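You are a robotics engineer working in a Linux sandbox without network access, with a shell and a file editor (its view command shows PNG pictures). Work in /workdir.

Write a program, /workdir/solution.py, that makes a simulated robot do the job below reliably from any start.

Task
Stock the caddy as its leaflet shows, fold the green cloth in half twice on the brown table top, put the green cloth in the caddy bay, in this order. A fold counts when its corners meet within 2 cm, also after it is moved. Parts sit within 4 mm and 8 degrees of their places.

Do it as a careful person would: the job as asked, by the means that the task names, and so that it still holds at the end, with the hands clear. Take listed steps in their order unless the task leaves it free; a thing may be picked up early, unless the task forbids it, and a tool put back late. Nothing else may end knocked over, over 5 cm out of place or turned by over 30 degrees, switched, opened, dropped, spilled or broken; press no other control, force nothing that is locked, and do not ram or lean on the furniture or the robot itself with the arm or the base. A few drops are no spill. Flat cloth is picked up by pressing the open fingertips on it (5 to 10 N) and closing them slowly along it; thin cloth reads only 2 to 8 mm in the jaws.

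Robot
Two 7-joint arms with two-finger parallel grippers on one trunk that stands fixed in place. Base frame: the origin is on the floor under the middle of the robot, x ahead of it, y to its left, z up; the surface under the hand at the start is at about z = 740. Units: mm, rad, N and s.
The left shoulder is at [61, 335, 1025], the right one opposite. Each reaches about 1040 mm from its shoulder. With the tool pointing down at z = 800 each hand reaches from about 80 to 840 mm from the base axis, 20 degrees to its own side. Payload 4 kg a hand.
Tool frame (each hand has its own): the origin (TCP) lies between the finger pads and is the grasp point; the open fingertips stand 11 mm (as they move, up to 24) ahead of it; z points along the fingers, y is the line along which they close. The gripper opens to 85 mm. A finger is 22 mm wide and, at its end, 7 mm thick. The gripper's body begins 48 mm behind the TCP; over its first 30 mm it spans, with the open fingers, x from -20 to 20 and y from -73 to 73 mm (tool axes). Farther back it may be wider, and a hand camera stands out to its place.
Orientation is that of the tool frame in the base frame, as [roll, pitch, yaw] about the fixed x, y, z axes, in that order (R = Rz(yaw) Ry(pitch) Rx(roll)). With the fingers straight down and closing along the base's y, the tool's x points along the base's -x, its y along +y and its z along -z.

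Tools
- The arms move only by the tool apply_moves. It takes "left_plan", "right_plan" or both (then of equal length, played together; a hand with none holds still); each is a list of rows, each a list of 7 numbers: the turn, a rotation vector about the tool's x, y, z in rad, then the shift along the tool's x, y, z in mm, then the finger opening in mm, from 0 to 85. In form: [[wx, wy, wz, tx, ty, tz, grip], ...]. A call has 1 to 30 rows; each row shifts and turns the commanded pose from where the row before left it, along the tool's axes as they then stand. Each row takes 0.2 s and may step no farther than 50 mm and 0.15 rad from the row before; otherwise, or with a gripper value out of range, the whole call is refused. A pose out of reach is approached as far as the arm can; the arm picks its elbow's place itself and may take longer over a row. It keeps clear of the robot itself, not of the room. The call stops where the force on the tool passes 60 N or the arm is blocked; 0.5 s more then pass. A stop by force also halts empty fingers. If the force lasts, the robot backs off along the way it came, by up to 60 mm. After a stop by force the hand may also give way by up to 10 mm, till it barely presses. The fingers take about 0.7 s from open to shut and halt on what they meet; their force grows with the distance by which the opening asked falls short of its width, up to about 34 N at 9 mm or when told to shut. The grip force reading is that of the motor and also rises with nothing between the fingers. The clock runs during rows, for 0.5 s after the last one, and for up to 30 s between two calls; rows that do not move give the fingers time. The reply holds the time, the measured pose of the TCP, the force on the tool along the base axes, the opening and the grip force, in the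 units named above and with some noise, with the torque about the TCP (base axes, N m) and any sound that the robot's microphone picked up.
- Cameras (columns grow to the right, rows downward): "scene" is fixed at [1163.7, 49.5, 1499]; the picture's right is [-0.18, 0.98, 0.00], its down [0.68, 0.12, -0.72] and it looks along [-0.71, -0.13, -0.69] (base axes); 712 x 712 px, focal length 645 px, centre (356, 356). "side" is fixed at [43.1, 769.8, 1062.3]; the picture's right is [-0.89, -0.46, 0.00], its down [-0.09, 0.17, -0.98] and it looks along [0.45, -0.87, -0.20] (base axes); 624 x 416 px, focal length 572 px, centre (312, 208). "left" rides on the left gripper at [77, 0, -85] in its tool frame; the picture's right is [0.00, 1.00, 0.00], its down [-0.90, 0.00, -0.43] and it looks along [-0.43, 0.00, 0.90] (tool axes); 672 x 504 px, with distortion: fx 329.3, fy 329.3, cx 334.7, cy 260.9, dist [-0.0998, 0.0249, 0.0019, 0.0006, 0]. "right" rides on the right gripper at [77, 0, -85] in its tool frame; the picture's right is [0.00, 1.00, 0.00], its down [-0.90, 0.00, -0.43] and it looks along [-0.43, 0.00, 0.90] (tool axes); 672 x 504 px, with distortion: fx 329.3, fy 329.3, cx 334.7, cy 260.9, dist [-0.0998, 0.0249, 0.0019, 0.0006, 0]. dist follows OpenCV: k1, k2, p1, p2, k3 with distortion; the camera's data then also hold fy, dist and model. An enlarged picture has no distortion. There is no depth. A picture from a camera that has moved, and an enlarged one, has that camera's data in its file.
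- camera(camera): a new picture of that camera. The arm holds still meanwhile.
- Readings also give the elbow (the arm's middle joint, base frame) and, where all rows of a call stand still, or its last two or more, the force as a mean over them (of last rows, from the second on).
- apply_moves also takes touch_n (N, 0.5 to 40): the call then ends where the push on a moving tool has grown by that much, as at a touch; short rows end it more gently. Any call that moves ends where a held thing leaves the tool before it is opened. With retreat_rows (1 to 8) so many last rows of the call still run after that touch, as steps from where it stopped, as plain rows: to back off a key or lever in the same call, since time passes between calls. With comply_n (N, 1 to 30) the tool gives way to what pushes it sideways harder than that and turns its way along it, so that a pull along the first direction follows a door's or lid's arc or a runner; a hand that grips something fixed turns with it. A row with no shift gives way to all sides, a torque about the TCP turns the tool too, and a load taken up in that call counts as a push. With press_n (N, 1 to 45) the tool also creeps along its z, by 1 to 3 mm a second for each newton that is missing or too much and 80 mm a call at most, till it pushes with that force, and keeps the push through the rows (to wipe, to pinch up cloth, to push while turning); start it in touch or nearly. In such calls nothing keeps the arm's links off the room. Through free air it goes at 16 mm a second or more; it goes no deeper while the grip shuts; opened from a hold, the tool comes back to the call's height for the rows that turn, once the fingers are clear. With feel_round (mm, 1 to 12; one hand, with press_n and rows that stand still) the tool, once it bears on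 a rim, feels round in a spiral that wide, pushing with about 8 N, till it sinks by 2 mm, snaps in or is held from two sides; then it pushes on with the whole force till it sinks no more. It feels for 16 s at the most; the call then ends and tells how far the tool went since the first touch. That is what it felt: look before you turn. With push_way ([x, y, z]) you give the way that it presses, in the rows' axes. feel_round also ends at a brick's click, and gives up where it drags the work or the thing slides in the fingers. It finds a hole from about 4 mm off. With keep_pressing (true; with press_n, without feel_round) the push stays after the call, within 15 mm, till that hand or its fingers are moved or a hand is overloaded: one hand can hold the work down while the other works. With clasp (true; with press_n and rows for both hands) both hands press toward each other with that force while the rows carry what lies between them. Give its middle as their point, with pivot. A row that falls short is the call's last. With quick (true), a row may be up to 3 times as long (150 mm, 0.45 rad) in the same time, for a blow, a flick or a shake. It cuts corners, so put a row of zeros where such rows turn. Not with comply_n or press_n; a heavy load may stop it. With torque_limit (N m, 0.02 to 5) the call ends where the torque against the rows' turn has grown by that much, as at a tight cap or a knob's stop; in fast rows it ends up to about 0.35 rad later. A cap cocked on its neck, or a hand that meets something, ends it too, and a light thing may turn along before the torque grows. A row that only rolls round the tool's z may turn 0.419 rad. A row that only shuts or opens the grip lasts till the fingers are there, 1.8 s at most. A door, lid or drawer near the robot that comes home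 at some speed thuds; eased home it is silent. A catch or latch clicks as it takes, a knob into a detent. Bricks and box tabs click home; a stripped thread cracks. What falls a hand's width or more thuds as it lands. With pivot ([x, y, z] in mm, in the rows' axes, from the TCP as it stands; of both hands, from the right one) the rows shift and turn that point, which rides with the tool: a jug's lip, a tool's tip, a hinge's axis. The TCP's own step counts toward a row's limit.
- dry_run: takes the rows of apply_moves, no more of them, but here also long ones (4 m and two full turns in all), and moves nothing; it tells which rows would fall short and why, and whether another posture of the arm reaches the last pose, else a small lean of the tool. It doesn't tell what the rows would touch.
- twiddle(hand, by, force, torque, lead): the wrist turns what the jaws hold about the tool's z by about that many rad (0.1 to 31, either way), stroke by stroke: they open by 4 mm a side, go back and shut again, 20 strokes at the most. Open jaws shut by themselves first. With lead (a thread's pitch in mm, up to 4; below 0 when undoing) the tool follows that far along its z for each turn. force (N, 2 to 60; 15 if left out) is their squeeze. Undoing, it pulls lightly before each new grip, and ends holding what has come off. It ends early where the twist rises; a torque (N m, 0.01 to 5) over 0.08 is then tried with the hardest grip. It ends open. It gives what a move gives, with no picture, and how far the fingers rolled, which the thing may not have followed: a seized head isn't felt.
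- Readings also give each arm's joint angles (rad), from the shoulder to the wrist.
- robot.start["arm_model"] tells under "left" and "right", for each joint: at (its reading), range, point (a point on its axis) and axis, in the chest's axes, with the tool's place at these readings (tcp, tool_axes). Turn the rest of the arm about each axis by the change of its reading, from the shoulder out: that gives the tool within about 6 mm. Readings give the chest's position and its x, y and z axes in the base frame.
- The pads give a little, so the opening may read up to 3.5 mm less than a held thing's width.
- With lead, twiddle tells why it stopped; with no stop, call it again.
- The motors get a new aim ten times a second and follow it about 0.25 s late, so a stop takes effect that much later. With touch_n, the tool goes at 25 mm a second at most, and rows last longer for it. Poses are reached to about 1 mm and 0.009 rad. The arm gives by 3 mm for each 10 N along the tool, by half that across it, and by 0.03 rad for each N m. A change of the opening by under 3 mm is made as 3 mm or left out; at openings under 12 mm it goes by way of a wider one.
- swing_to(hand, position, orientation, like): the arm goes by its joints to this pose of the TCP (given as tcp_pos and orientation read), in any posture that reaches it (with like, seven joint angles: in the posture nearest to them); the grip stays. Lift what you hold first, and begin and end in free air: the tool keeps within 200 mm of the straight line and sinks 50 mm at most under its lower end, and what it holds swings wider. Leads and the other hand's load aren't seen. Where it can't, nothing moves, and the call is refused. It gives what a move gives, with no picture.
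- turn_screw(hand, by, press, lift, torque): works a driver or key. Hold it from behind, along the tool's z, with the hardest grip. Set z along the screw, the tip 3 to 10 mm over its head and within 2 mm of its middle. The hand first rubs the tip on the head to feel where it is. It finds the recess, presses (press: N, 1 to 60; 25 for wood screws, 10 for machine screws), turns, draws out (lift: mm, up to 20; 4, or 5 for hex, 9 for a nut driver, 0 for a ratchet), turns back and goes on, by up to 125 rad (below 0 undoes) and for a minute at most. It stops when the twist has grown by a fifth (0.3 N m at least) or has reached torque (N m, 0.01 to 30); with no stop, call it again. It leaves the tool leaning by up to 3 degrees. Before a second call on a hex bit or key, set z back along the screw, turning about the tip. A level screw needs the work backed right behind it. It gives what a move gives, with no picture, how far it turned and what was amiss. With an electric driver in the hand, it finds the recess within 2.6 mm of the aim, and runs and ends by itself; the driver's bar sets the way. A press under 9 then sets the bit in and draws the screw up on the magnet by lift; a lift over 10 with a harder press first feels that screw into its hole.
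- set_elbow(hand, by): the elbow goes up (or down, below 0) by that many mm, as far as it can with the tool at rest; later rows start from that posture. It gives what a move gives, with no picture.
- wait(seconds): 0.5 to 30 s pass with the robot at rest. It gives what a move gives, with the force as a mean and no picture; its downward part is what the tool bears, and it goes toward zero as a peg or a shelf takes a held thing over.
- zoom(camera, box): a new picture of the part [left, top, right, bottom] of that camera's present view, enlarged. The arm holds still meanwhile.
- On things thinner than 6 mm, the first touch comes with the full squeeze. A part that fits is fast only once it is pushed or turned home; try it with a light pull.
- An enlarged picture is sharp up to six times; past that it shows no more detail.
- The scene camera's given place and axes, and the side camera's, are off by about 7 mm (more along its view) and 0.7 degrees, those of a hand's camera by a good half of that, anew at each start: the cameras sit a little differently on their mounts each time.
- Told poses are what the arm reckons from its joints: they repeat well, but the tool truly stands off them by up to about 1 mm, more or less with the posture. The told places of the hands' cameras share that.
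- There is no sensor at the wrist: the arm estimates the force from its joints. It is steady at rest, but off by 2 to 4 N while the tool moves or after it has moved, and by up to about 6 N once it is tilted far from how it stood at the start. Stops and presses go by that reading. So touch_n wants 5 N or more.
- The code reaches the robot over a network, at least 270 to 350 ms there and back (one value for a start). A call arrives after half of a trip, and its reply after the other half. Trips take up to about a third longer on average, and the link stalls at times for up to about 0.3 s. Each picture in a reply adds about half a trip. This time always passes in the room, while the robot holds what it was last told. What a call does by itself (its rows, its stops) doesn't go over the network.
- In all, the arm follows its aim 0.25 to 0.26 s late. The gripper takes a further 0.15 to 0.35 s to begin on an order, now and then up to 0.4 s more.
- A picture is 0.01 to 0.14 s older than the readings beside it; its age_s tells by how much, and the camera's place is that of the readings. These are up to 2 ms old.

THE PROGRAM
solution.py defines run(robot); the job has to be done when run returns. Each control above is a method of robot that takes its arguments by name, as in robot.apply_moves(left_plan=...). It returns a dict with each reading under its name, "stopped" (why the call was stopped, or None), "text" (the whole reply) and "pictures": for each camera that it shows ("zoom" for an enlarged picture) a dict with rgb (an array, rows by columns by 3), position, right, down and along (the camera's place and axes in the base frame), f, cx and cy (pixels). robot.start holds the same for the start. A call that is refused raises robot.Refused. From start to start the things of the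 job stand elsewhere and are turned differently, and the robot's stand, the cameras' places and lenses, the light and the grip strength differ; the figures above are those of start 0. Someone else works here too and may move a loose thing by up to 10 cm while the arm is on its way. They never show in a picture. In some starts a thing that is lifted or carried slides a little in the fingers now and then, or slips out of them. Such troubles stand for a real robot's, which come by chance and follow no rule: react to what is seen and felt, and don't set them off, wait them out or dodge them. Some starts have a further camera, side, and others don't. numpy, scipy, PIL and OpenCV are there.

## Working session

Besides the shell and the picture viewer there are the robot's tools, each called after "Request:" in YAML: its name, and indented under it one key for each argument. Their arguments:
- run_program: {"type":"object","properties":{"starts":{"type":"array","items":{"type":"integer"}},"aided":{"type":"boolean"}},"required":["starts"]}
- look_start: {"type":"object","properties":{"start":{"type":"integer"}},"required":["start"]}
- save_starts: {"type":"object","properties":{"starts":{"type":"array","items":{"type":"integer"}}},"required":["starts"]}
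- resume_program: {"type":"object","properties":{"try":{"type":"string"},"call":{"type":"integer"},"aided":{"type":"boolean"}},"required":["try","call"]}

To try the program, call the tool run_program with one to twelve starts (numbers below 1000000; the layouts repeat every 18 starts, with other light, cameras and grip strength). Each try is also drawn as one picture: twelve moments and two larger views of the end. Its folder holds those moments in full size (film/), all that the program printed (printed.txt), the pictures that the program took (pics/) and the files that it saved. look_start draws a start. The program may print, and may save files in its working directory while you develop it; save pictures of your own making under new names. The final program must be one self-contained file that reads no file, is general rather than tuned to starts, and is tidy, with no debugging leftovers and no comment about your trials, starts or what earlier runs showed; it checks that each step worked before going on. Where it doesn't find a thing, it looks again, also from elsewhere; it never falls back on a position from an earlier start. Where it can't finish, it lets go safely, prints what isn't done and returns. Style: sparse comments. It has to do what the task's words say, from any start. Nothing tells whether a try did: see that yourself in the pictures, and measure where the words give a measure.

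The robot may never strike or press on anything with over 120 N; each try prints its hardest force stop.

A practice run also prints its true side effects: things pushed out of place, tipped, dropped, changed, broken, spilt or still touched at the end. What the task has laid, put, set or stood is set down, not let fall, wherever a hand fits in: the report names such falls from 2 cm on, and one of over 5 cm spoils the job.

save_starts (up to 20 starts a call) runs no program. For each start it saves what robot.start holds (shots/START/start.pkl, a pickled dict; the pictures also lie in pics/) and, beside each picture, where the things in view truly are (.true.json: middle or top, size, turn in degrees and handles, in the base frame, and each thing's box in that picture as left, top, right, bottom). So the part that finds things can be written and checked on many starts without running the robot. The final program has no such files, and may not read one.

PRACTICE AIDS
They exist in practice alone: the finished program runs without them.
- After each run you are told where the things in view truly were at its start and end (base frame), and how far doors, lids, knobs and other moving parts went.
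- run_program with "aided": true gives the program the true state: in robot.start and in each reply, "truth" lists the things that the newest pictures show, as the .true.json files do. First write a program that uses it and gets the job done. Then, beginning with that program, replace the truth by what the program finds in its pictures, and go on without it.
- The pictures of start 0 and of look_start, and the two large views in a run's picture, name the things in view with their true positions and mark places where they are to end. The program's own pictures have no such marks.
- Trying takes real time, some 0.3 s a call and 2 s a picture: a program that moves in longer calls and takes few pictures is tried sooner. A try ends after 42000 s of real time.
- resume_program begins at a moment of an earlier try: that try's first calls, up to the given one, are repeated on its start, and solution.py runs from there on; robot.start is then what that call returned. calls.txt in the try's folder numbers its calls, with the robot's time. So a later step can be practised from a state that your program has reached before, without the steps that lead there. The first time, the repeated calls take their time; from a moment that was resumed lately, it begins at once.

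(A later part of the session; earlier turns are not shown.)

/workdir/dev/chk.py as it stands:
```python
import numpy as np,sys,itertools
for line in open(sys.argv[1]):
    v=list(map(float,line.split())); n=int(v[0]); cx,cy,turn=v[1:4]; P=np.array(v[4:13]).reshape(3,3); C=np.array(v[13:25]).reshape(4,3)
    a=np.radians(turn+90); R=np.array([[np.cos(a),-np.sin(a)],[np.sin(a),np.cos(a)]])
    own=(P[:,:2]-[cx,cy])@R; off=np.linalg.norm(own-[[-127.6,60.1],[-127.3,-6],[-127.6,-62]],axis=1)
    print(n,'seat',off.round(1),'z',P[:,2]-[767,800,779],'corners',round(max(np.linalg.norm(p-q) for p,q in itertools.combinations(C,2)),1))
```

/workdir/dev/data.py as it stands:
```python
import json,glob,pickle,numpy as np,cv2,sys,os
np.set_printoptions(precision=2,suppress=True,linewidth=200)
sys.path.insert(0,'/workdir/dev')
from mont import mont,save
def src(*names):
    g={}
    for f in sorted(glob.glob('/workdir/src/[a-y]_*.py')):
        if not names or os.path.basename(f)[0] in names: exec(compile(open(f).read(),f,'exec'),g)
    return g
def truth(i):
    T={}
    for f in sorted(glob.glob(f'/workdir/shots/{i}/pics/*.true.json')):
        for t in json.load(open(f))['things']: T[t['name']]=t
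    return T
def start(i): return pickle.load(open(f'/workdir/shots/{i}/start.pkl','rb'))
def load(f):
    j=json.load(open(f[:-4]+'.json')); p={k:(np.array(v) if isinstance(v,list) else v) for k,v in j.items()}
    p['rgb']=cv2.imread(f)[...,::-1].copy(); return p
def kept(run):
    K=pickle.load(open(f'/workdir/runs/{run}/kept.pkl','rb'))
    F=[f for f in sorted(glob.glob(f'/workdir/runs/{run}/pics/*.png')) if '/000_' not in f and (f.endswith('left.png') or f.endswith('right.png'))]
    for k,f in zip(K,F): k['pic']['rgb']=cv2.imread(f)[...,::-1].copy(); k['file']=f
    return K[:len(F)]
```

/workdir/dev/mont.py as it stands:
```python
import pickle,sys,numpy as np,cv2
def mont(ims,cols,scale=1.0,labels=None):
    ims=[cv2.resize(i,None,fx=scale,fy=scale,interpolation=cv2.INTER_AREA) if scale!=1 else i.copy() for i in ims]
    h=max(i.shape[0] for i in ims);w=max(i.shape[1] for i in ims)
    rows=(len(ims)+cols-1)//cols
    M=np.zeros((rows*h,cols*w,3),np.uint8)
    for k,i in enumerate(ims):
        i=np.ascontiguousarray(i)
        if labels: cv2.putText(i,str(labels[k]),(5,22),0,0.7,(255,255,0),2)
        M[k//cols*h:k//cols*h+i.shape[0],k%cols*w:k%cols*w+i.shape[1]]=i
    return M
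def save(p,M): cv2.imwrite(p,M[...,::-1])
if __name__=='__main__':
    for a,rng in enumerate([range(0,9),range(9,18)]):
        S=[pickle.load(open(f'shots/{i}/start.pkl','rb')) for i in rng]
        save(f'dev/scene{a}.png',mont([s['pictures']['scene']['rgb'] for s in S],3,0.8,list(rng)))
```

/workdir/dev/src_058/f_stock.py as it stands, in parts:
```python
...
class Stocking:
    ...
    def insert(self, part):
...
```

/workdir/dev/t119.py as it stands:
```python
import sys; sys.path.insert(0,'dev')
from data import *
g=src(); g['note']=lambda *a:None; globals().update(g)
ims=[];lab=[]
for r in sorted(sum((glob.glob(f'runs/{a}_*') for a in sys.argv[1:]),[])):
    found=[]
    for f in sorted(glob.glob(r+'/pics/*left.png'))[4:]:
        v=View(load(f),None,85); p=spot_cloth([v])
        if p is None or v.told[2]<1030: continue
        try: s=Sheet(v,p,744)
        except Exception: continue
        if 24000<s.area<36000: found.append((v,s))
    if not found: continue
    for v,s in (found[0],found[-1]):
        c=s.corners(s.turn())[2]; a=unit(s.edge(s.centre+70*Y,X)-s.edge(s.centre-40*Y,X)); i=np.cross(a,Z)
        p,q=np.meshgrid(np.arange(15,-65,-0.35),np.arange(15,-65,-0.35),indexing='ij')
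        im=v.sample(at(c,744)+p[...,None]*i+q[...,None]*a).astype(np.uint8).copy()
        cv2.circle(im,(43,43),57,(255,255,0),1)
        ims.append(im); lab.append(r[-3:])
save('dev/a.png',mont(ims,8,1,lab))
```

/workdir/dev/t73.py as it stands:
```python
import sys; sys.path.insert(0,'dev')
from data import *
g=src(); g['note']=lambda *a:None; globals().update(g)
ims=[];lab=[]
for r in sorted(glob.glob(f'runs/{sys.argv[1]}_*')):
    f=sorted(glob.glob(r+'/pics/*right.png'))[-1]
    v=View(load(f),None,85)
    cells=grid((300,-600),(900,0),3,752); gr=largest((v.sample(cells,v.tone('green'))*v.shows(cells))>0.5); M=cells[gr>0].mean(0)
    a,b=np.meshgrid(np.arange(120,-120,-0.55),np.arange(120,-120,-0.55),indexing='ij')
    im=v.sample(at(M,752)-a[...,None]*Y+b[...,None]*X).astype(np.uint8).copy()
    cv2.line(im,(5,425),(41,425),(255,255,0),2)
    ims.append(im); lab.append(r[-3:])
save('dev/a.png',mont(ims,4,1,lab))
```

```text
truly, parts that move: white mailer right inner wall turns from 90 (shut) to 0 (open) degrees: 0 at the start, 0 to 0 on the way, 0 at the end; white mailer right front ear turns from 90 (shut) to 0 (open) degrees: -0 at the start, -0 to -0 on the way, -0 at the end; white mailer front wall turns from 90 (shut) to 0 (open) degrees: 0 at the start, 0 to 0 on the way, 0 at the end; white mailer right outer wall turns from 90 (shut) to 0 (open) degrees: -0 at the start, -0 to -0 on the way, -0 at the end; white mailer right wall top turns from 90 (shut) to 0 (open) degrees: 0 at the start, 0 to 0 on the way, 0 at the end; white mailer right back ear turns from 90 (shut) to 0 (open) degrees: 0 at the start, 0 to 0 on the way, 0 at the end; white mailer back wall turns from 90 (shut) to 0 (open) degrees: -0 at the start, -0 to -0 on the way, -0 at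 the end; white mailer right lid wing turns from 90 (shut) to 0 (open) degrees: 0 at the start, 0 to 0 on the way, 0 at the end

start 541: the program ran to its end; ended at 327 s after 144 calls; force stops 0; side effects: none; picture: runs/058_start541/film.png
truly, at the start (base frame, mm): blue caddy middle [617.0, -213.0, 773.0], turned -86.0 degrees; filler tub middle [536.0, -36.0, 761.0], turned -29.0 degrees; roller sleeve middle [692.0, -16.0, 778.0], turned 94.0 degrees; stain bottle middle [608.0, -17.0, 773.0], turned 150.0 degrees; green cloth middle [673.0, 227.0, 742.0], its own corners [[555.0, 15.0, 741.0], [810.0, 69.0, 741.0], [796.0, 418.0, 742.0], [495.0, 375.0, 741.0]], 99% lying open; brown table top top [780.0, 325.0, 740.0], turned -90.0 degrees; caddy bay top [652.0, -211.0, 746.0], turned -86.0 degrees; white mailer right inner wall middle [590.0, 487.0, 741.0], turned to 0.0 degrees (shut 90.0, open 0.0); white mailer right wall top middle [590.0, 519.0, 741.0], turned to 0.0 degrees (shut 90.0, open 0.0)
truly, at the end (base frame, mm): blue caddy middle [617.0, -213.0, 773.0], turned -86.0 degrees; filler tub middle [485.0, -162.0, 767.0], turned -79.0 degrees; roller sleeve middle [491.0, -229.0, 800.0], turned 68.0 degrees; stain bottle middle [494.0, -285.0, 779.0], turned -147.0 degrees; green cloth middle [662.0, -216.0, 754.0], its own corners [[741.0, -130.0, 750.0], [734.0, -138.0, 752.0], [738.0, -136.0, 747.0], [737.0, -136.0, 749.0]], 24% lying open; brown table top top [780.0, 325.0, 740.0], turned -90.0 degrees; caddy bay top [652.0, -211.0, 746.0], turned -86.0 degrees; white mailer right front ear middle [505.0, 560.0, 741.0], turned to -0.0 degrees (shut 90.0, open 0.0); white mailer right inner wall middle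 [590.0, 487.0, 741.0], turned to 0.0 degrees (shut 90.0, open 0.0); white mailer right wall top middle [590.0, 519.0, 741.0], turned to 0.0 degrees (shut 90.0, open 0.0); white mailer right outer wall middle [590.0, 552.0, 741.0], turned to -0.0 degrees (shut 90.0, open 0.0); white mailer right back ear middle [674.0, 560.0, 741.0], turned to 0.0 degrees (shut 90.0, open 0.0)
truly, parts that move: white mailer right inner wall turns from 90 (shut) to 0 (open) degrees: 0 at the start, 0 to 0 on the way, 0 at the end; white mailer right wall top turns from 90 (shut) to 0 (open) degrees: 0 at the start, 0 to 0 on the way, 0 at the end; white mailer right front ear turns from 90 (shut) to 0 (open) degrees: -0 at the start, -0 to -0 on the way, -0 at the end; white mailer right outer wall turns from 90 (shut) to 0 (open) degrees: -0 at the start, -0 to -0 on the way, -0 at the end; white mailer front wall turns from 90 (shut) to 0 (open) degrees: 0 at the start, 0 to 0 on the way, 0 at the end; white mailer right back ear turns from 90 (shut) to 0 (open) degrees: 0 at the start, 0 to 0 on the way, 0 at the end; white mailer back wall turns from 90 (shut) to 0 (open) degrees: -0 at the start, -0 to -0 on the way, -0 at the end; white mailer right lid wing turns from 90 (shut) to 0 (open) degrees: 0 at the start, 0 to 0 on the way, 0 at the end

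start 542: the program ran to its end; ended at 313 s after 133 calls; force stops 0; side effects: none; picture: runs/058_start542/film.png
truly, at the start (base frame, mm): blue caddy middle [559.0, -338.0, 773.0], turned 87.0 degrees; filler tub middle [486.0, -115.0, 761.0], turned -24.0 degrees; roller sleeve middle [725.0, -141.0, 778.0], turned 81.0 degrees; stain bottle middle [561.0, -146.0, 773.0], turned -150.0 degrees; green cloth middle [531.0, 128.0, 741.0], its own corners [[332.0, -22.0, 741.0], [630.0, -87.0, 741.0], [716.0, 267.0, 741.0], [418.0, 332.0, 741.0]], 100% lying open; brown table top top [680.0, 225.0, 740.0], turned -90.0 degrees; caddy bay top [524.0, -336.0, 746.0], turned 87.0 degrees
truly, at the end (base frame, mm): blue caddy middle [559.0, -338.0, 773.0], turned 87.0 degrees; filler tub middle [682.0, -405.0, 767.0], turned 92.0 degrees; roller sleeve middle [687.0, -339.0, 800.0], turned 137.0 degrees; stain bottle middle [690.0, -282.0, 779.0], turned 100.0 degrees; green cloth middle [535.0, -342.0, 755.0], its own corners [[623.0, -261.0, 748.0], [614.0, -267.0, 751.0], [617.0, -268.0, 747.0], [610.0, -268.0, 748.0]], 25% lying open; brown table top top [680.0, 225.0, 740.0], turned -90.0 degrees; caddy bay top [524.0, -335.0, 746.0], turned 87.0 degrees; white mailer right front ear middle [405.0, 460.0, 741.0], turned to -0.0 degrees (shut 90.0, open 0.0); white mailer front wall middle [404.0, 570.0, 741.0], turned to 0.0 degrees (shut 90.0, open 0.0); white mailer right outer wall middle [490.0, 452.0, 741.0], turned to -0.0 degrees (shut 90.0, open 0.0); white mailer right wall top middle [490.0, 419.0, 741.0], turned to 0.0 degrees (shut 90.0, open 0.0); white mailer middle [490.0, 570.0, 741.0], turned -90.0 degrees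; white mailer right inner wall middle [490.0, 387.0, 741.0], turned to 0.0 degrees (shut 90.0, open 0.0); white mailer left front ear middle [405.0, 680.0, 741.0], turned to -0.0 degrees (shut 90.0, open 0.0); white mailer left outer wall middle [490.0, 688.0, 741.0], turned to -0.0 degrees (shut 90.0, open 0.0); white mailer right lid wing middle [661.0, 472.0, 741.0], turned to 0.0 degrees (shut 90.0, open 0.0)
truly, parts that move: white mailer right front ear turns from 90 (shut) to 0 (open) degrees: -0 at the start, -0 to -0 on the way, -0 at the end; white mailer front wall turns from 90 (shut) to 0 (open) degrees: 0 at the start, 0 to 0 on the way, 0 at the end; white mailer right outer wall turns from 90 (shut) to 0 (open) degrees: -0 at the start, -0 to -0 on the way, -0 at the end; white mailer right wall top turns from 90 (shut) to 0 (open) degrees: 0 at the start, 0 to 0 on the way, 0 at the end; white mailer right inner wall turns from 90 (shut) to 0 (open) degrees: 0 at the start, 0 to 0 on the way, 0 at the end; white mailer right back ear turns from 90 (shut) to 0 (open) degrees: 0 at the start, 0 to 0 on the way, 0 at the end; white mailer left front ear turns from 90 (shut) to 0 (open) degrees: -0 at the start, -0 to -0 on the way, -0 at the end; white mailer back wall turns from 90 (shut) to 0 (open) degrees: -0 at the start, -0 to -0 on the way, -0 at the end

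start 543: the program ran to its end; ended at 341 s after 151 calls; force stops 0; side effects: none; picture: runs/058_start543/film.png
truly, at the start (base frame, mm): blue caddy middle [586.0, -272.0, 773.0], turned 98.0 degrees; filler tub middle [480.0, -79.0, 761.0], turned -69.0 degrees; roller sleeve middle [788.0, -63.0, 778.0], turned -115.0 degrees; stain bottle middle [580.0, -102.0, 773.0], turned 115.0 degrees; green cloth middle [553.0, 152.0, 741.0], its own corners [[400.0, -44.0, 741.0], [705.0, -30.0, 741.0], [697.0, 334.0, 741.0], [393.0, 321.0, 741.0]], 100% lying open; brown table top top [730.0, 275.0, 740.0], turned -90.0 degrees; caddy bay top [551.0, -276.0, 746.0], turned 98.0 degrees; white mailer right inner wall middle [540.0, 437.0, 741.0], turned to 0.0 degrees (shut 90.0, open 0.0); white mailer right wall top middle [540.0, 469.0, 741.0], turned to 0.0 degrees (shut 90.0, open 0.0); white mailer right outer wall middle [540.0, 502.0, 741.0], turned to -0.0 degrees (shut 90.0, open 0.0); white mailer right front ear middle [455.0, 510.0, 741.0], turned to -0.0 degrees (shut 90.0, open 0.0)
truly, at the end (base frame, mm): blue caddy middle [586.0, -272.0, 773.0], turned 98.0 degrees; filler tub middle [720.0, -313.0, 767.0], turned 42.0 degrees; roller sleeve middle [711.0, -249.0, 800.0], turned 163.0 degrees; stain bottle middle [704.0, -193.0, 779.0], turned -145.0 degrees; green cloth middle [565.0, -281.0, 753.0], its own corners [[633.0, -182.0, 747.0], [628.0, -191.0, 753.0], [631.0, -192.0, 747.0], [627.0, -194.0, 748.0]], 26% lying open; brown table top top [730.0, 275.0, 740.0], turned -90.0 degrees; caddy bay top [551.0, -276.0, 746.0], turned 98.0 degrees; white mailer right front ear middle [455.0, 510.0, 741.0],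 turned to -0.0 degrees (shut 90.0, open 0.0); white mailer front wall middle [454.0, 620.0, 741.0], turned to 0.0 degrees (shut 90.0, open 0.0); white mailer right wall top middle [540.0, 469.0, 741.0], turned to 0.0 degrees (shut 90.0, open 0.0); white mailer right outer wall middle [540.0, 502.0, 741.0], turned to -0.0 degrees (shut 90.0, open 0.0); white mailer right inner wall middle [540.0, 437.0, 741.0], turned to 0.0 degrees (shut 90.0, open 0.0); white mailer middle [540.0, 620.0, 741.0], turned -90.0 degrees; white mailer right back ear middle [624.0, 510.0, 741.0], turned to 0.0 degrees (shut 90.0, open 0.0); white mailer back wall middle [626.0, 620.0, 741.0], turned to -0.0 degrees (shut 90.0, open 0.0); white mailer left outer wall middle [540.0, 738.0, 741.0], turned to -0.0 degrees (shut 90.0, open 0.0)
truly, parts that move: white mailer right inner wall turns from 90 (shut) to 0 (open) degrees: 0 at the start, 0 to 0 on the way, 0 at the end; white mailer right wall top turns from 90 (shut) to 0 (open) degrees: 0 at the start, 0 to 0 on the way, 0 at the end; white mailer right outer wall turns from 90 (shut) to 0 (open) degrees: -0 at the start, -0 to -0 on the way, -0 at the end; white mailer right front ear turns from 90 (shut) to 0 (open) degrees: -0 at the start, -0 to -0 on the way, -0 at the end; white mailer front wall turns from 90 (shut) to 0 (open) degrees: 0 at the start, 0 to 0 on the way, 0 at the end; white mailer right back ear turns from 90 (shut) to 0 (open) degrees: 0 at the start, 0 to 0 on the way, 0 at the end; white mailer back wall turns from 90 (shut) to 0 (open) degrees: -0 at the start, -0 to -0 on the way, -0 at the end; white mailer left outer wall turns from 90 (shut) to 0 (open) degrees: -0 at the start, -0 to -0 on the way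, -0 at the end

start 544: the program ran to its end; ended at 344 s after 147 calls; force stops 0; side effects: none; picture: runs/058_start544/film.png
truly, at the start (base frame, mm): blue caddy middle [513.0, -364.0, 773.0], turned -91.0 degrees; filler tub middle [706.0, -125.0, 761.0], turned 80.0 degrees; roller sleeve middle [653.0, -205.0, 778.0], turned -27.0 degrees; stain bottle middle [496.0, -170.0, 773.0], turned 81.0 degrees; green cloth middle [586.0, 98.0, 741.0], its own corners [[415.0, -83.0, 741.0], [719.0, -98.0, 741.0], [746.0, 266.0, 741.0], [441.0, 281.0, 741.0]], 100% lying open; brown table top top [680.0, 175.0, 740.0], turned -90.0 degrees; caddy bay top [548.0, -364.0, 746.0], turned -91.0 degrees; white mailer right inner wall middle [490.0, 337.0, 741.0], turned to 0.0 degrees (shut 90.0, open 0.0); white mailer right wall top middle [490.0, 369.0, 741.0], turned to 0.0 degrees (shut 90.0, open 0.0); white mailer right outer wall middle [490.0, 402.0, 741.0], turned to -0.0 degrees (shut 90.0, open 0.0); white mailer right front ear middle [405.0, 410.0, 741.0], turned to -0.0 degrees (shut 90.0, open 0.0)
truly, at the end (base frame, mm): blue caddy middle [513.0, -364.0, 773.0], turned -91.0 degrees; filler tub middle [387.0, -303.0, 767.0], turned -92.0 degrees; roller sleeve middle [385.0, -368.0, 800.0], turned -163.0 degrees; stain bottle middle [384.0, -425.0, 779.0], turned 155.0 degrees; green cloth middle [560.0, -372.0, 753.0], its own corners [[640.0, -282.0, 749.0], [634.0, -291.0, 752.0], [637.0, -291.0, 747.0], [632.0, -292.0, 749.0]], 26% lying open; brown table top top [680.0, 175.0, 740.0], turned -90.0 degrees; caddy bay top [548.0, -364.0, 746.0], turned -91.0 degrees; white mailer front wall middle [404.0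, 520.0, 741.0], turned to 0.0 degrees (shut 90.0, open 0.0); white mailer right front ear middle [405.0, 410.0, 741.0], turned to -0.0 degrees (shut 90.0, open 0.0); white mailer middle [490.0, 520.0, 741.0], turned -90.0 degrees; white mailer right outer wall middle [490.0, 402.0, 741.0], turned to -0.0 degrees (shut 90.0, open 0.0); white mailer left front ear middle [405.0, 630.0, 741.0], turned to -0.0 degrees (shut 90.0, open 0.0); white mailer right wall top middle [490.0, 369.0, 741.0], turned to 0.0 degrees (shut 90.0, open 0.0); white mailer right inner wall middle [490.0, 337.0, 741.0], turned to 0.0 degrees (shut 90.0, open 0.0); white mailer left outer wall middle [490.0, 638.0, 741.0], turned to -0.0 degrees (shut 90.0, open 0.0); white mailer back wall middle [576.0, 520.0, 741.0], turned to -0.0 degrees (shut 90.0, open 0.0)
truly, parts that move: white mailer right inner wall turns from 90 (shut) to 0 (open) degrees: 0 at the start, 0 to 0 on the way, 0 at the end; white mailer right wall top turns from 90 (shut) to 0 (open) degrees: 0 at the start, 0 to 0 on the way, 0 at the end; white mailer right outer wall turns from 90 (shut) to 0 (open) degrees: -0 at the start, -0 to -0 on the way, -0 at the end; white mailer right front ear turns from 90 (shut) to 0 (open) degrees: -0 at the start, -0 to -0 on the way, -0 at the end; white mailer front wall turns from 90 (shut) to 0 (open) degrees: 0 at the start, 0 to 0 on the way, 0 at the end; white mailer left front ear turns from 90 (shut) to 0 (open) degrees: -0 at the start, -0 to -0 on the way, -0 at the end; white mailer left outer wall turns from 90 (shut) to 0 (open) degrees: -0 at the start, -0 to -0 on the way, -0 at the end; white mailer back wall turns from 90 (shut) to 0 (open) degrees: -0 at the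 start, -0 to -0 on the way, -0 at the end

start 545: the program ran to its end; ended at 307 s after 132 calls; force stops 0; side effects: none; picture: runs/058_start545/film.png
truly, at the start (base frame, mm): blue caddy middle [610.0, -221.0, 773.0], turned -94.0 degrees; filler tub middle [632.0, -48.0, 761.0], turned -83.0 degrees; roller sleeve middle [514.0, -35.0, 778.0], turned -174.0 degrees; stain bottle middle [711.0, -20.0, 773.0], turned -94.0 degrees; green cloth middle [572.0, 241.0, 741.0], its own corners [[412.0, 51.0, 741.0], [717.0, 53.0, 741.0], [723.0, 418.0, 741.0], [418.0, 415.0, 741.0]], 100% lying open; brown table top top [730.0, 325.0, 740.0], turned -90.0 degrees; caddy bay top [645.0, -223.0, 746.0], turned -94.0 degrees; white mailer right inner wall middle [540.0, 487.0, 741.0], turned to 0.0 degrees (shut 90.0, open 0.0); white mailer right wall top middle [540.0, 519.0, 741.0], turned to 0.0 degrees (shut 90.0, open 0.0); white mailer right outer wall middle [540.0, 552.0, 741.0], turned to -0.0 degrees (shut 90.0, open 0.0); white mailer right front ear middle [455.0, 560.0, 741.0], turned to -0.0 degrees (shut 90.0, open 0.0); white mailer right back ear middle [624.0, 560.0, 741.0], turned to 0.0 degrees (shut 90.0, open 0.0)
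truly, at the end (base frame, mm): blue caddy middle [610.0, -221.0, 773.0], turned -94.0 degrees; filler tub middle [487.0, -153.0, 767.0], turned -161.0 degrees; roller sleeve middle [482.0, -219.0, 800.0], turned 174.0 degrees; stain bottle middle [478.0, -275.0, 779.0], turned -61.0 degrees; green cloth middle [660.0, -234.0, 756.0], its own corners [[744.0, -149.0, 747.0], [736.0, -156.0, 754.0], [737.0, -159.0, 747.0], [734.0, -160.0, 749.0]], 24% lying open; brown table top top [730.0, 325.0, 740.0], turned -90.0 degrees; caddy bay top [645.0, -223.0, 746.0], turned -94.0 degrees; white mailer right front ear middle [455.0, 560.0, 741.0], turned to -0.0 degrees (shut 90.0, open 0.0); white mailer right inner wall middle [540.0, 487.0, 741.0], turned to 0.0 degrees (shut 90.0, open 0.0); white mailer right wall top middle [540.0, 519.0, 741.0], turned to 0.0 degrees (shut 90.0, open 0.0); white mailer right outer wall middle [540.0, 552.0, 741.0], turned to -0.0 degrees (shut 90.0, open 0.0); white mailer right back ear middle [624.0, 560.0, 741.0], turned to 0.0 degrees (shut 90.0, open 0.0)
truly, parts that move: white mailer right inner wall turns from 90 (shut) to 0 (open) degrees: 0 at the start, 0 to 0 on the way, 0 at the end; white mailer right wall top turns from 90 (shut) to 0 (open) degrees: 0 at the start, 0 to 0 on the way, 0 at the end; white mailer right outer wall turns from 90 (shut) to 0 (open) degrees: -0 at the start, -0 to -0 on the way, -0 at the end; white mailer right front ear turns from 90 (shut) to 0 (open) degrees: -0 at the start, -0 to -0 on the way, -0 at the end; white mailer right back ear turns from 90 (shut) to 0 (open) degrees: 0 at the start, 0 to 0 on the way, 0 at the end; white mailer front wall turns from 90 (shut) to 0 (open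) degrees: 0 at the start, 0 to 0 on the way, 0 at the end; white mailer back wall turns from 90 (shut) to 0 (open) degrees: -0 at the start, -0 to -0 on the way, -0 at the end; white mailer right lid wing turns from 90 (shut) to 0 (open) degrees: 0 at the start, 0 to 0 on the way, 0 at the end
```

```bash
cd /workdir && cat > dev/r058.txt <<'E'
534 587 -319 -94 463 -251 767 459 -316 800 456 -371 779 720 -246 748 710 -253 752 712 -253 747 707 -253 748
535 600 -366 -93 477 -300 767 472 -366 800 470 -422 779 738 -295 749 728 -300 752 735 -303 747 730 -302 749
536 668 -266 -90 540 -206 767 539 -272 800 539 -328 779 804 -192 749 793 -194 752 800 -194 747 794 -193 748
537 568 -256 90 696 -316 767 696 -250 800 696 -195 779 623 -173 747 617 -182 752 620 -184 747 614 -186 749
538 568 -298 -94 445 -230 767 440 -296 800 436 -352 779 703 -228 749 695 -233 752 696 -235 747 691 -236 749
539 545 -367 -89 417 -309 767 419 -375 800 418 -432 779 673 -284 748 666 -291 752 666 -292 747 662 -293 748
540 570 -309 -90 442 -250 767 443 -316 800 444 -372 779 697 -230 747 689 -237 752 692 -236 747 684 -237 749
541 617 -213 -86 485 -162 767 491 -229 800 494 -285 779 741 -130 750 734 -138 752 738 -136 747 737 -136 749
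542 559 -338 87 682 -405 767 687 -339 800 690 -282 779 623 -261 748 614 -267 751 617 -268 747 610 -268 748
543 586 -272 98 720 -313 767 711 -249 800 704 -193 779 633 -182 747 628 -191 753 631 -192 747 627 -194 748
544 513 -364 -91 387 -303 767 385 -368 800 384 -425 779 640 -282 749 634 -291 752 637 -291 747 632 -292 749
545 610 -221 -94 487 -153 767 482 -219 800 478 -275 779 744 -149 747 736 -156 754 737 -159 747 734 -160 749
E
python3 dev/chk.py dev/r058.txt; python3 dev/t111.py 058; python3 dev/t73.py 058; cp dev/a.png dev/b.png; python3 dev/t119.py 058; cat runs/058_*/printed.txt
```

```text
534 seat [1.2 0.6 1.1] z [0. 0. 0.] corners 14.8
535 seat [1.5 0.9 1. ] z [0. 0. 0.] corners 11.6
536 seat [0.4 1.7 1.4] z [0. 0. 0.] corners 11.6
537 seat [0.4 0.7 1.1] z [0. 0. 0.] corners 15.9
538 seat [0.9 1.1 1.1] z [0. 0. 0.] corners 14.4
539 seat [0.6 1.2 0.9] z [0. 0. 0.] corners 14.2
540 seat [1.2 1.  1.9] z [0. 0. 0.] corners 14.9
541 seat [0.5 1.3 1.3] z [0. 0. 0.] corners 10.8
542 seat [1.3 0.7 0.8] z [0. 0. 0.] corners 14.8
543 seat [1.  0.7 0.3] z [0. 0. 0.] corners 13.5
544 seat [1.4 0.7 1.3] z [0. 0. 0.] corners 12.8
545 seat [0.9 1.1 1.1] z [0. 0. 0.] corners 15.0
058 534 12   9.0  14.8  -2.8   5.9  -5.4  13.7  -0.2  -2.0  -5.8  10.7  -0.6  -5.0
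058 535 13  18.0  11.6  -5.0   0.4  -7.2   7.8  -2.8  -7.1  -5.2   9.9  -0.9  -5.0
058 536 14  19.8  11.6  -0.4   1.5  -0.3  10.0  -0.5  -7.0  -1.3  11.1  -1.4  -5.9
058 537 15   8.8  15.9  -6.6   4.6 -10.7  11.7  -2.6  -2.5  -7.4   7.9   0.6  -6.3
058 538 16  16.2  14.4  -5.1   5.4  -8.1  11.9  -2.0  -1.0  -5.1   7.9   1.1  -5.0
058 539 17  11.8  14.2  -4.2   6.1  -7.4  12.1  -1.0   0.1  -6.0   7.9   0.4  -4.1
058 540  0  12.0  14.9  -1.9   5.5  -4.1  14.2   0.3  -3.1  -5.2   9.3  -0.7  -8.0
058 541  1  23.8  10.8  -2.0   0.1  -5.7   4.4   1.7  -4.1  -7.5   7.6  -0.1  -1.0
058 542  2  13.2  14.8  -3.7   5.2  -6.3  13.3  -1.2  -2.9  -5.5   9.3  -0.4  -7.0
058 543  3  14.8  13.5  -5.9   3.1 -10.2   8.8  -1.7  -2.7  -7.5   7.1   1.0  -4.4
058 544  4  14.8  12.8  -4.6   3.1  -8.9   9.2  -0.4  -3.0  -8.1   7.1   0.3  -5.1
058 545  5   6.0  15.0  -6.2   5.5  -9.4  11.6  -3.1  -0.5  -5.7   9.0   0.5  -3.1
           crease own   u     s  | inner     | outer     | c0-c1     | c3-c2
            14.0  13.7  -4.0   3.9  -7.0  10.7  -1.1  -3.0  -5.9   8.7  -0.0  -5.0
             4.8   1.6   1.9   2.1   2.8   2.7   1.4   2.1   1.7   1.3   0.7   1.7
```

View /workdir/dev/b.png

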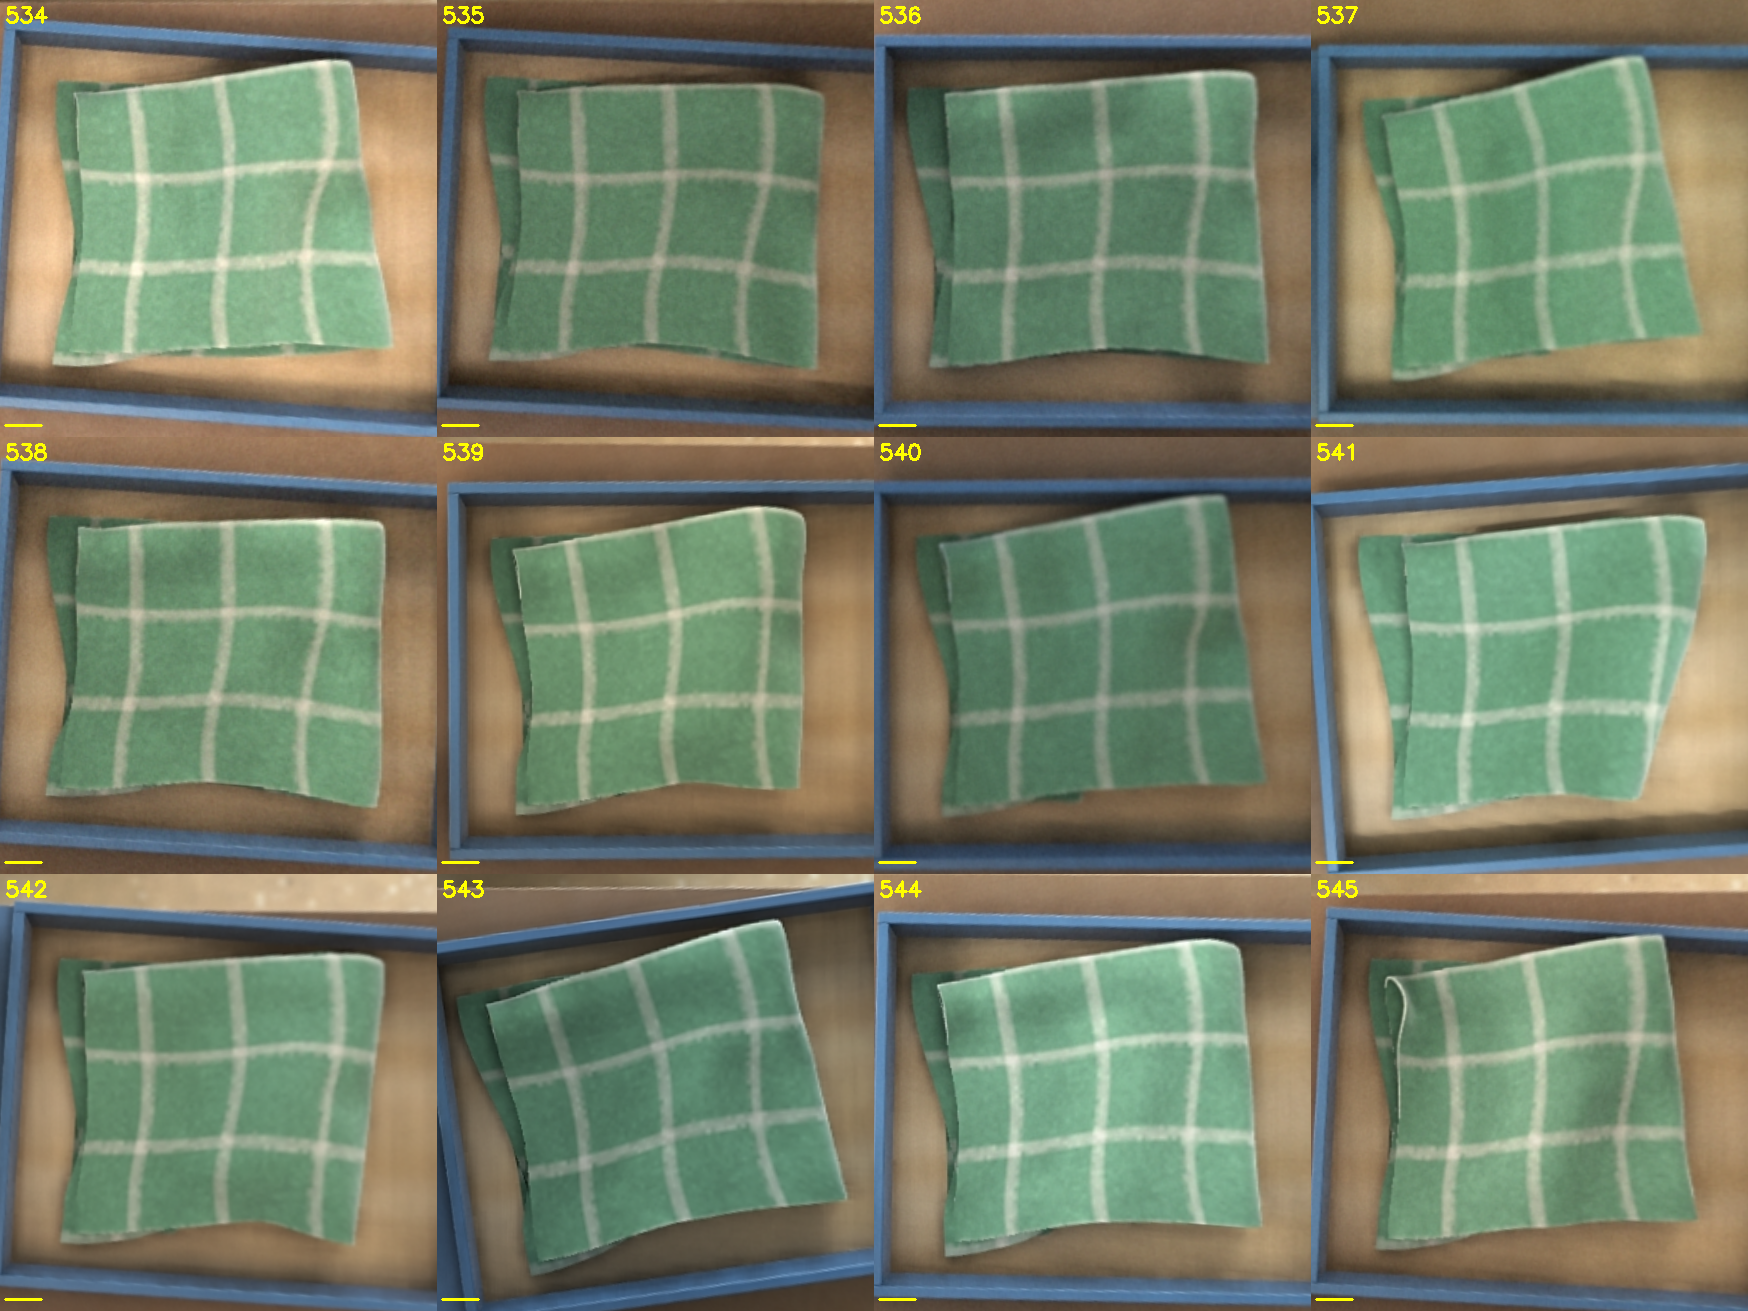

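View /workdir/dev/a.png

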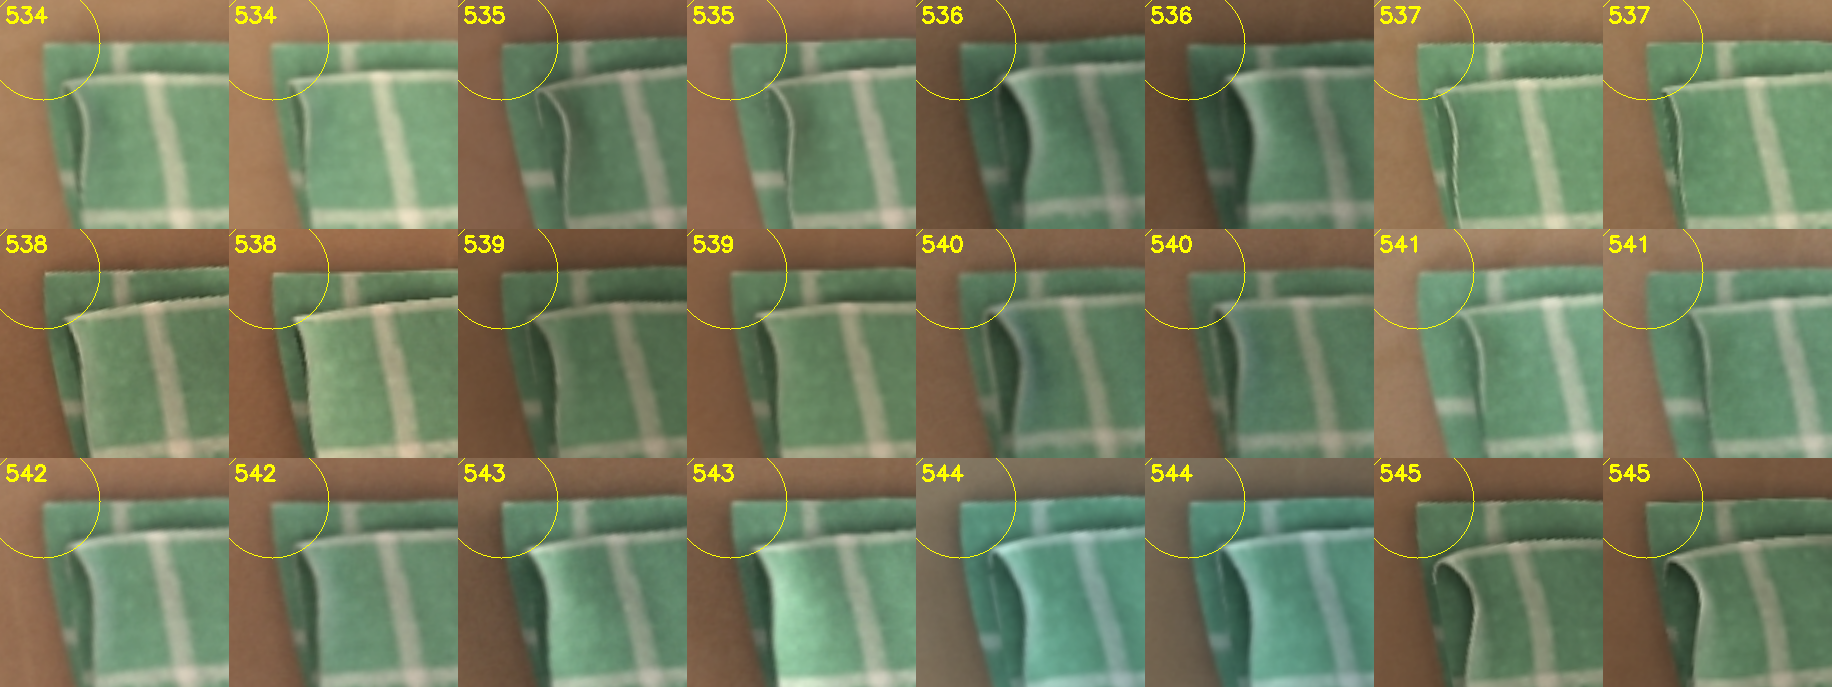

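```bash
cd /workdir && cat > dev/t120.py <<'E'
import sys; sys.path.insert(0,'dev')
from data import *
ims=[];lab=[]
for n in sys.argv[1:]:
    r=glob.glob(f'runs/*_start{n}')[-1]
    L=sorted(glob.glob(r+'/pics/*left.png')); R=sorted(glob.glob(r+'/pics/*right.png'))
    for f in [L[-1],R[-3],R[-2],R[-1]]:
        ims.append(cv2.resize(cv2.imread(f)[...,::-1],(480,360),interpolation=cv2.INTER_AREA)); lab.append(n+' '+os.path.basename(f)[:5])
save('dev/a.png',mont(ims,4,1,lab))
E
python3 dev/t120.py 541 505 487 545; ls runs/058_start541/film; tail -32 runs/058_start541/calls.txt | cut -c1-200
```

```text
00_0s.png
01_27s.png
02_52s.png
03_69s.png
04_87s.png
05_106s.png
06_127s.png
07_156s.png
08_184s.png
09_223s.png
10_276s.png
11_327s.png
113 252.6 s apply_moves
114 254.3 s apply_moves
115 256.6 s apply_moves
116 256.9 s camera
117 258.9 s apply_moves
118 259.2 s camera
119 261.7 s apply_moves
120 263.4 s apply_moves
121 264.8 s apply_moves
122 267.7 s apply_moves
123 268.9 s apply_moves
124 270.6 s apply_moves
125 272.4 s apply_moves
126 272.8 s camera
127 276.1 s apply_moves
128 280.9 s apply_moves
129 281.2 s camera
130 287.0 s apply_moves
131 288.4 s apply_moves
132 293.3 s apply_moves
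133 296.9 s apply_moves
134 299.3 s apply_moves
135 304.0 s apply_moves
136 307.8 s apply_moves
137 308.2 s camera
138 314.5 s apply_moves
139 316.3 s apply_moves
140 319.0 s apply_moves
141 321.0 s apply_moves
142 323.3 s apply_moves
143 323.6 s camera
144 327.2 s apply_moves
```

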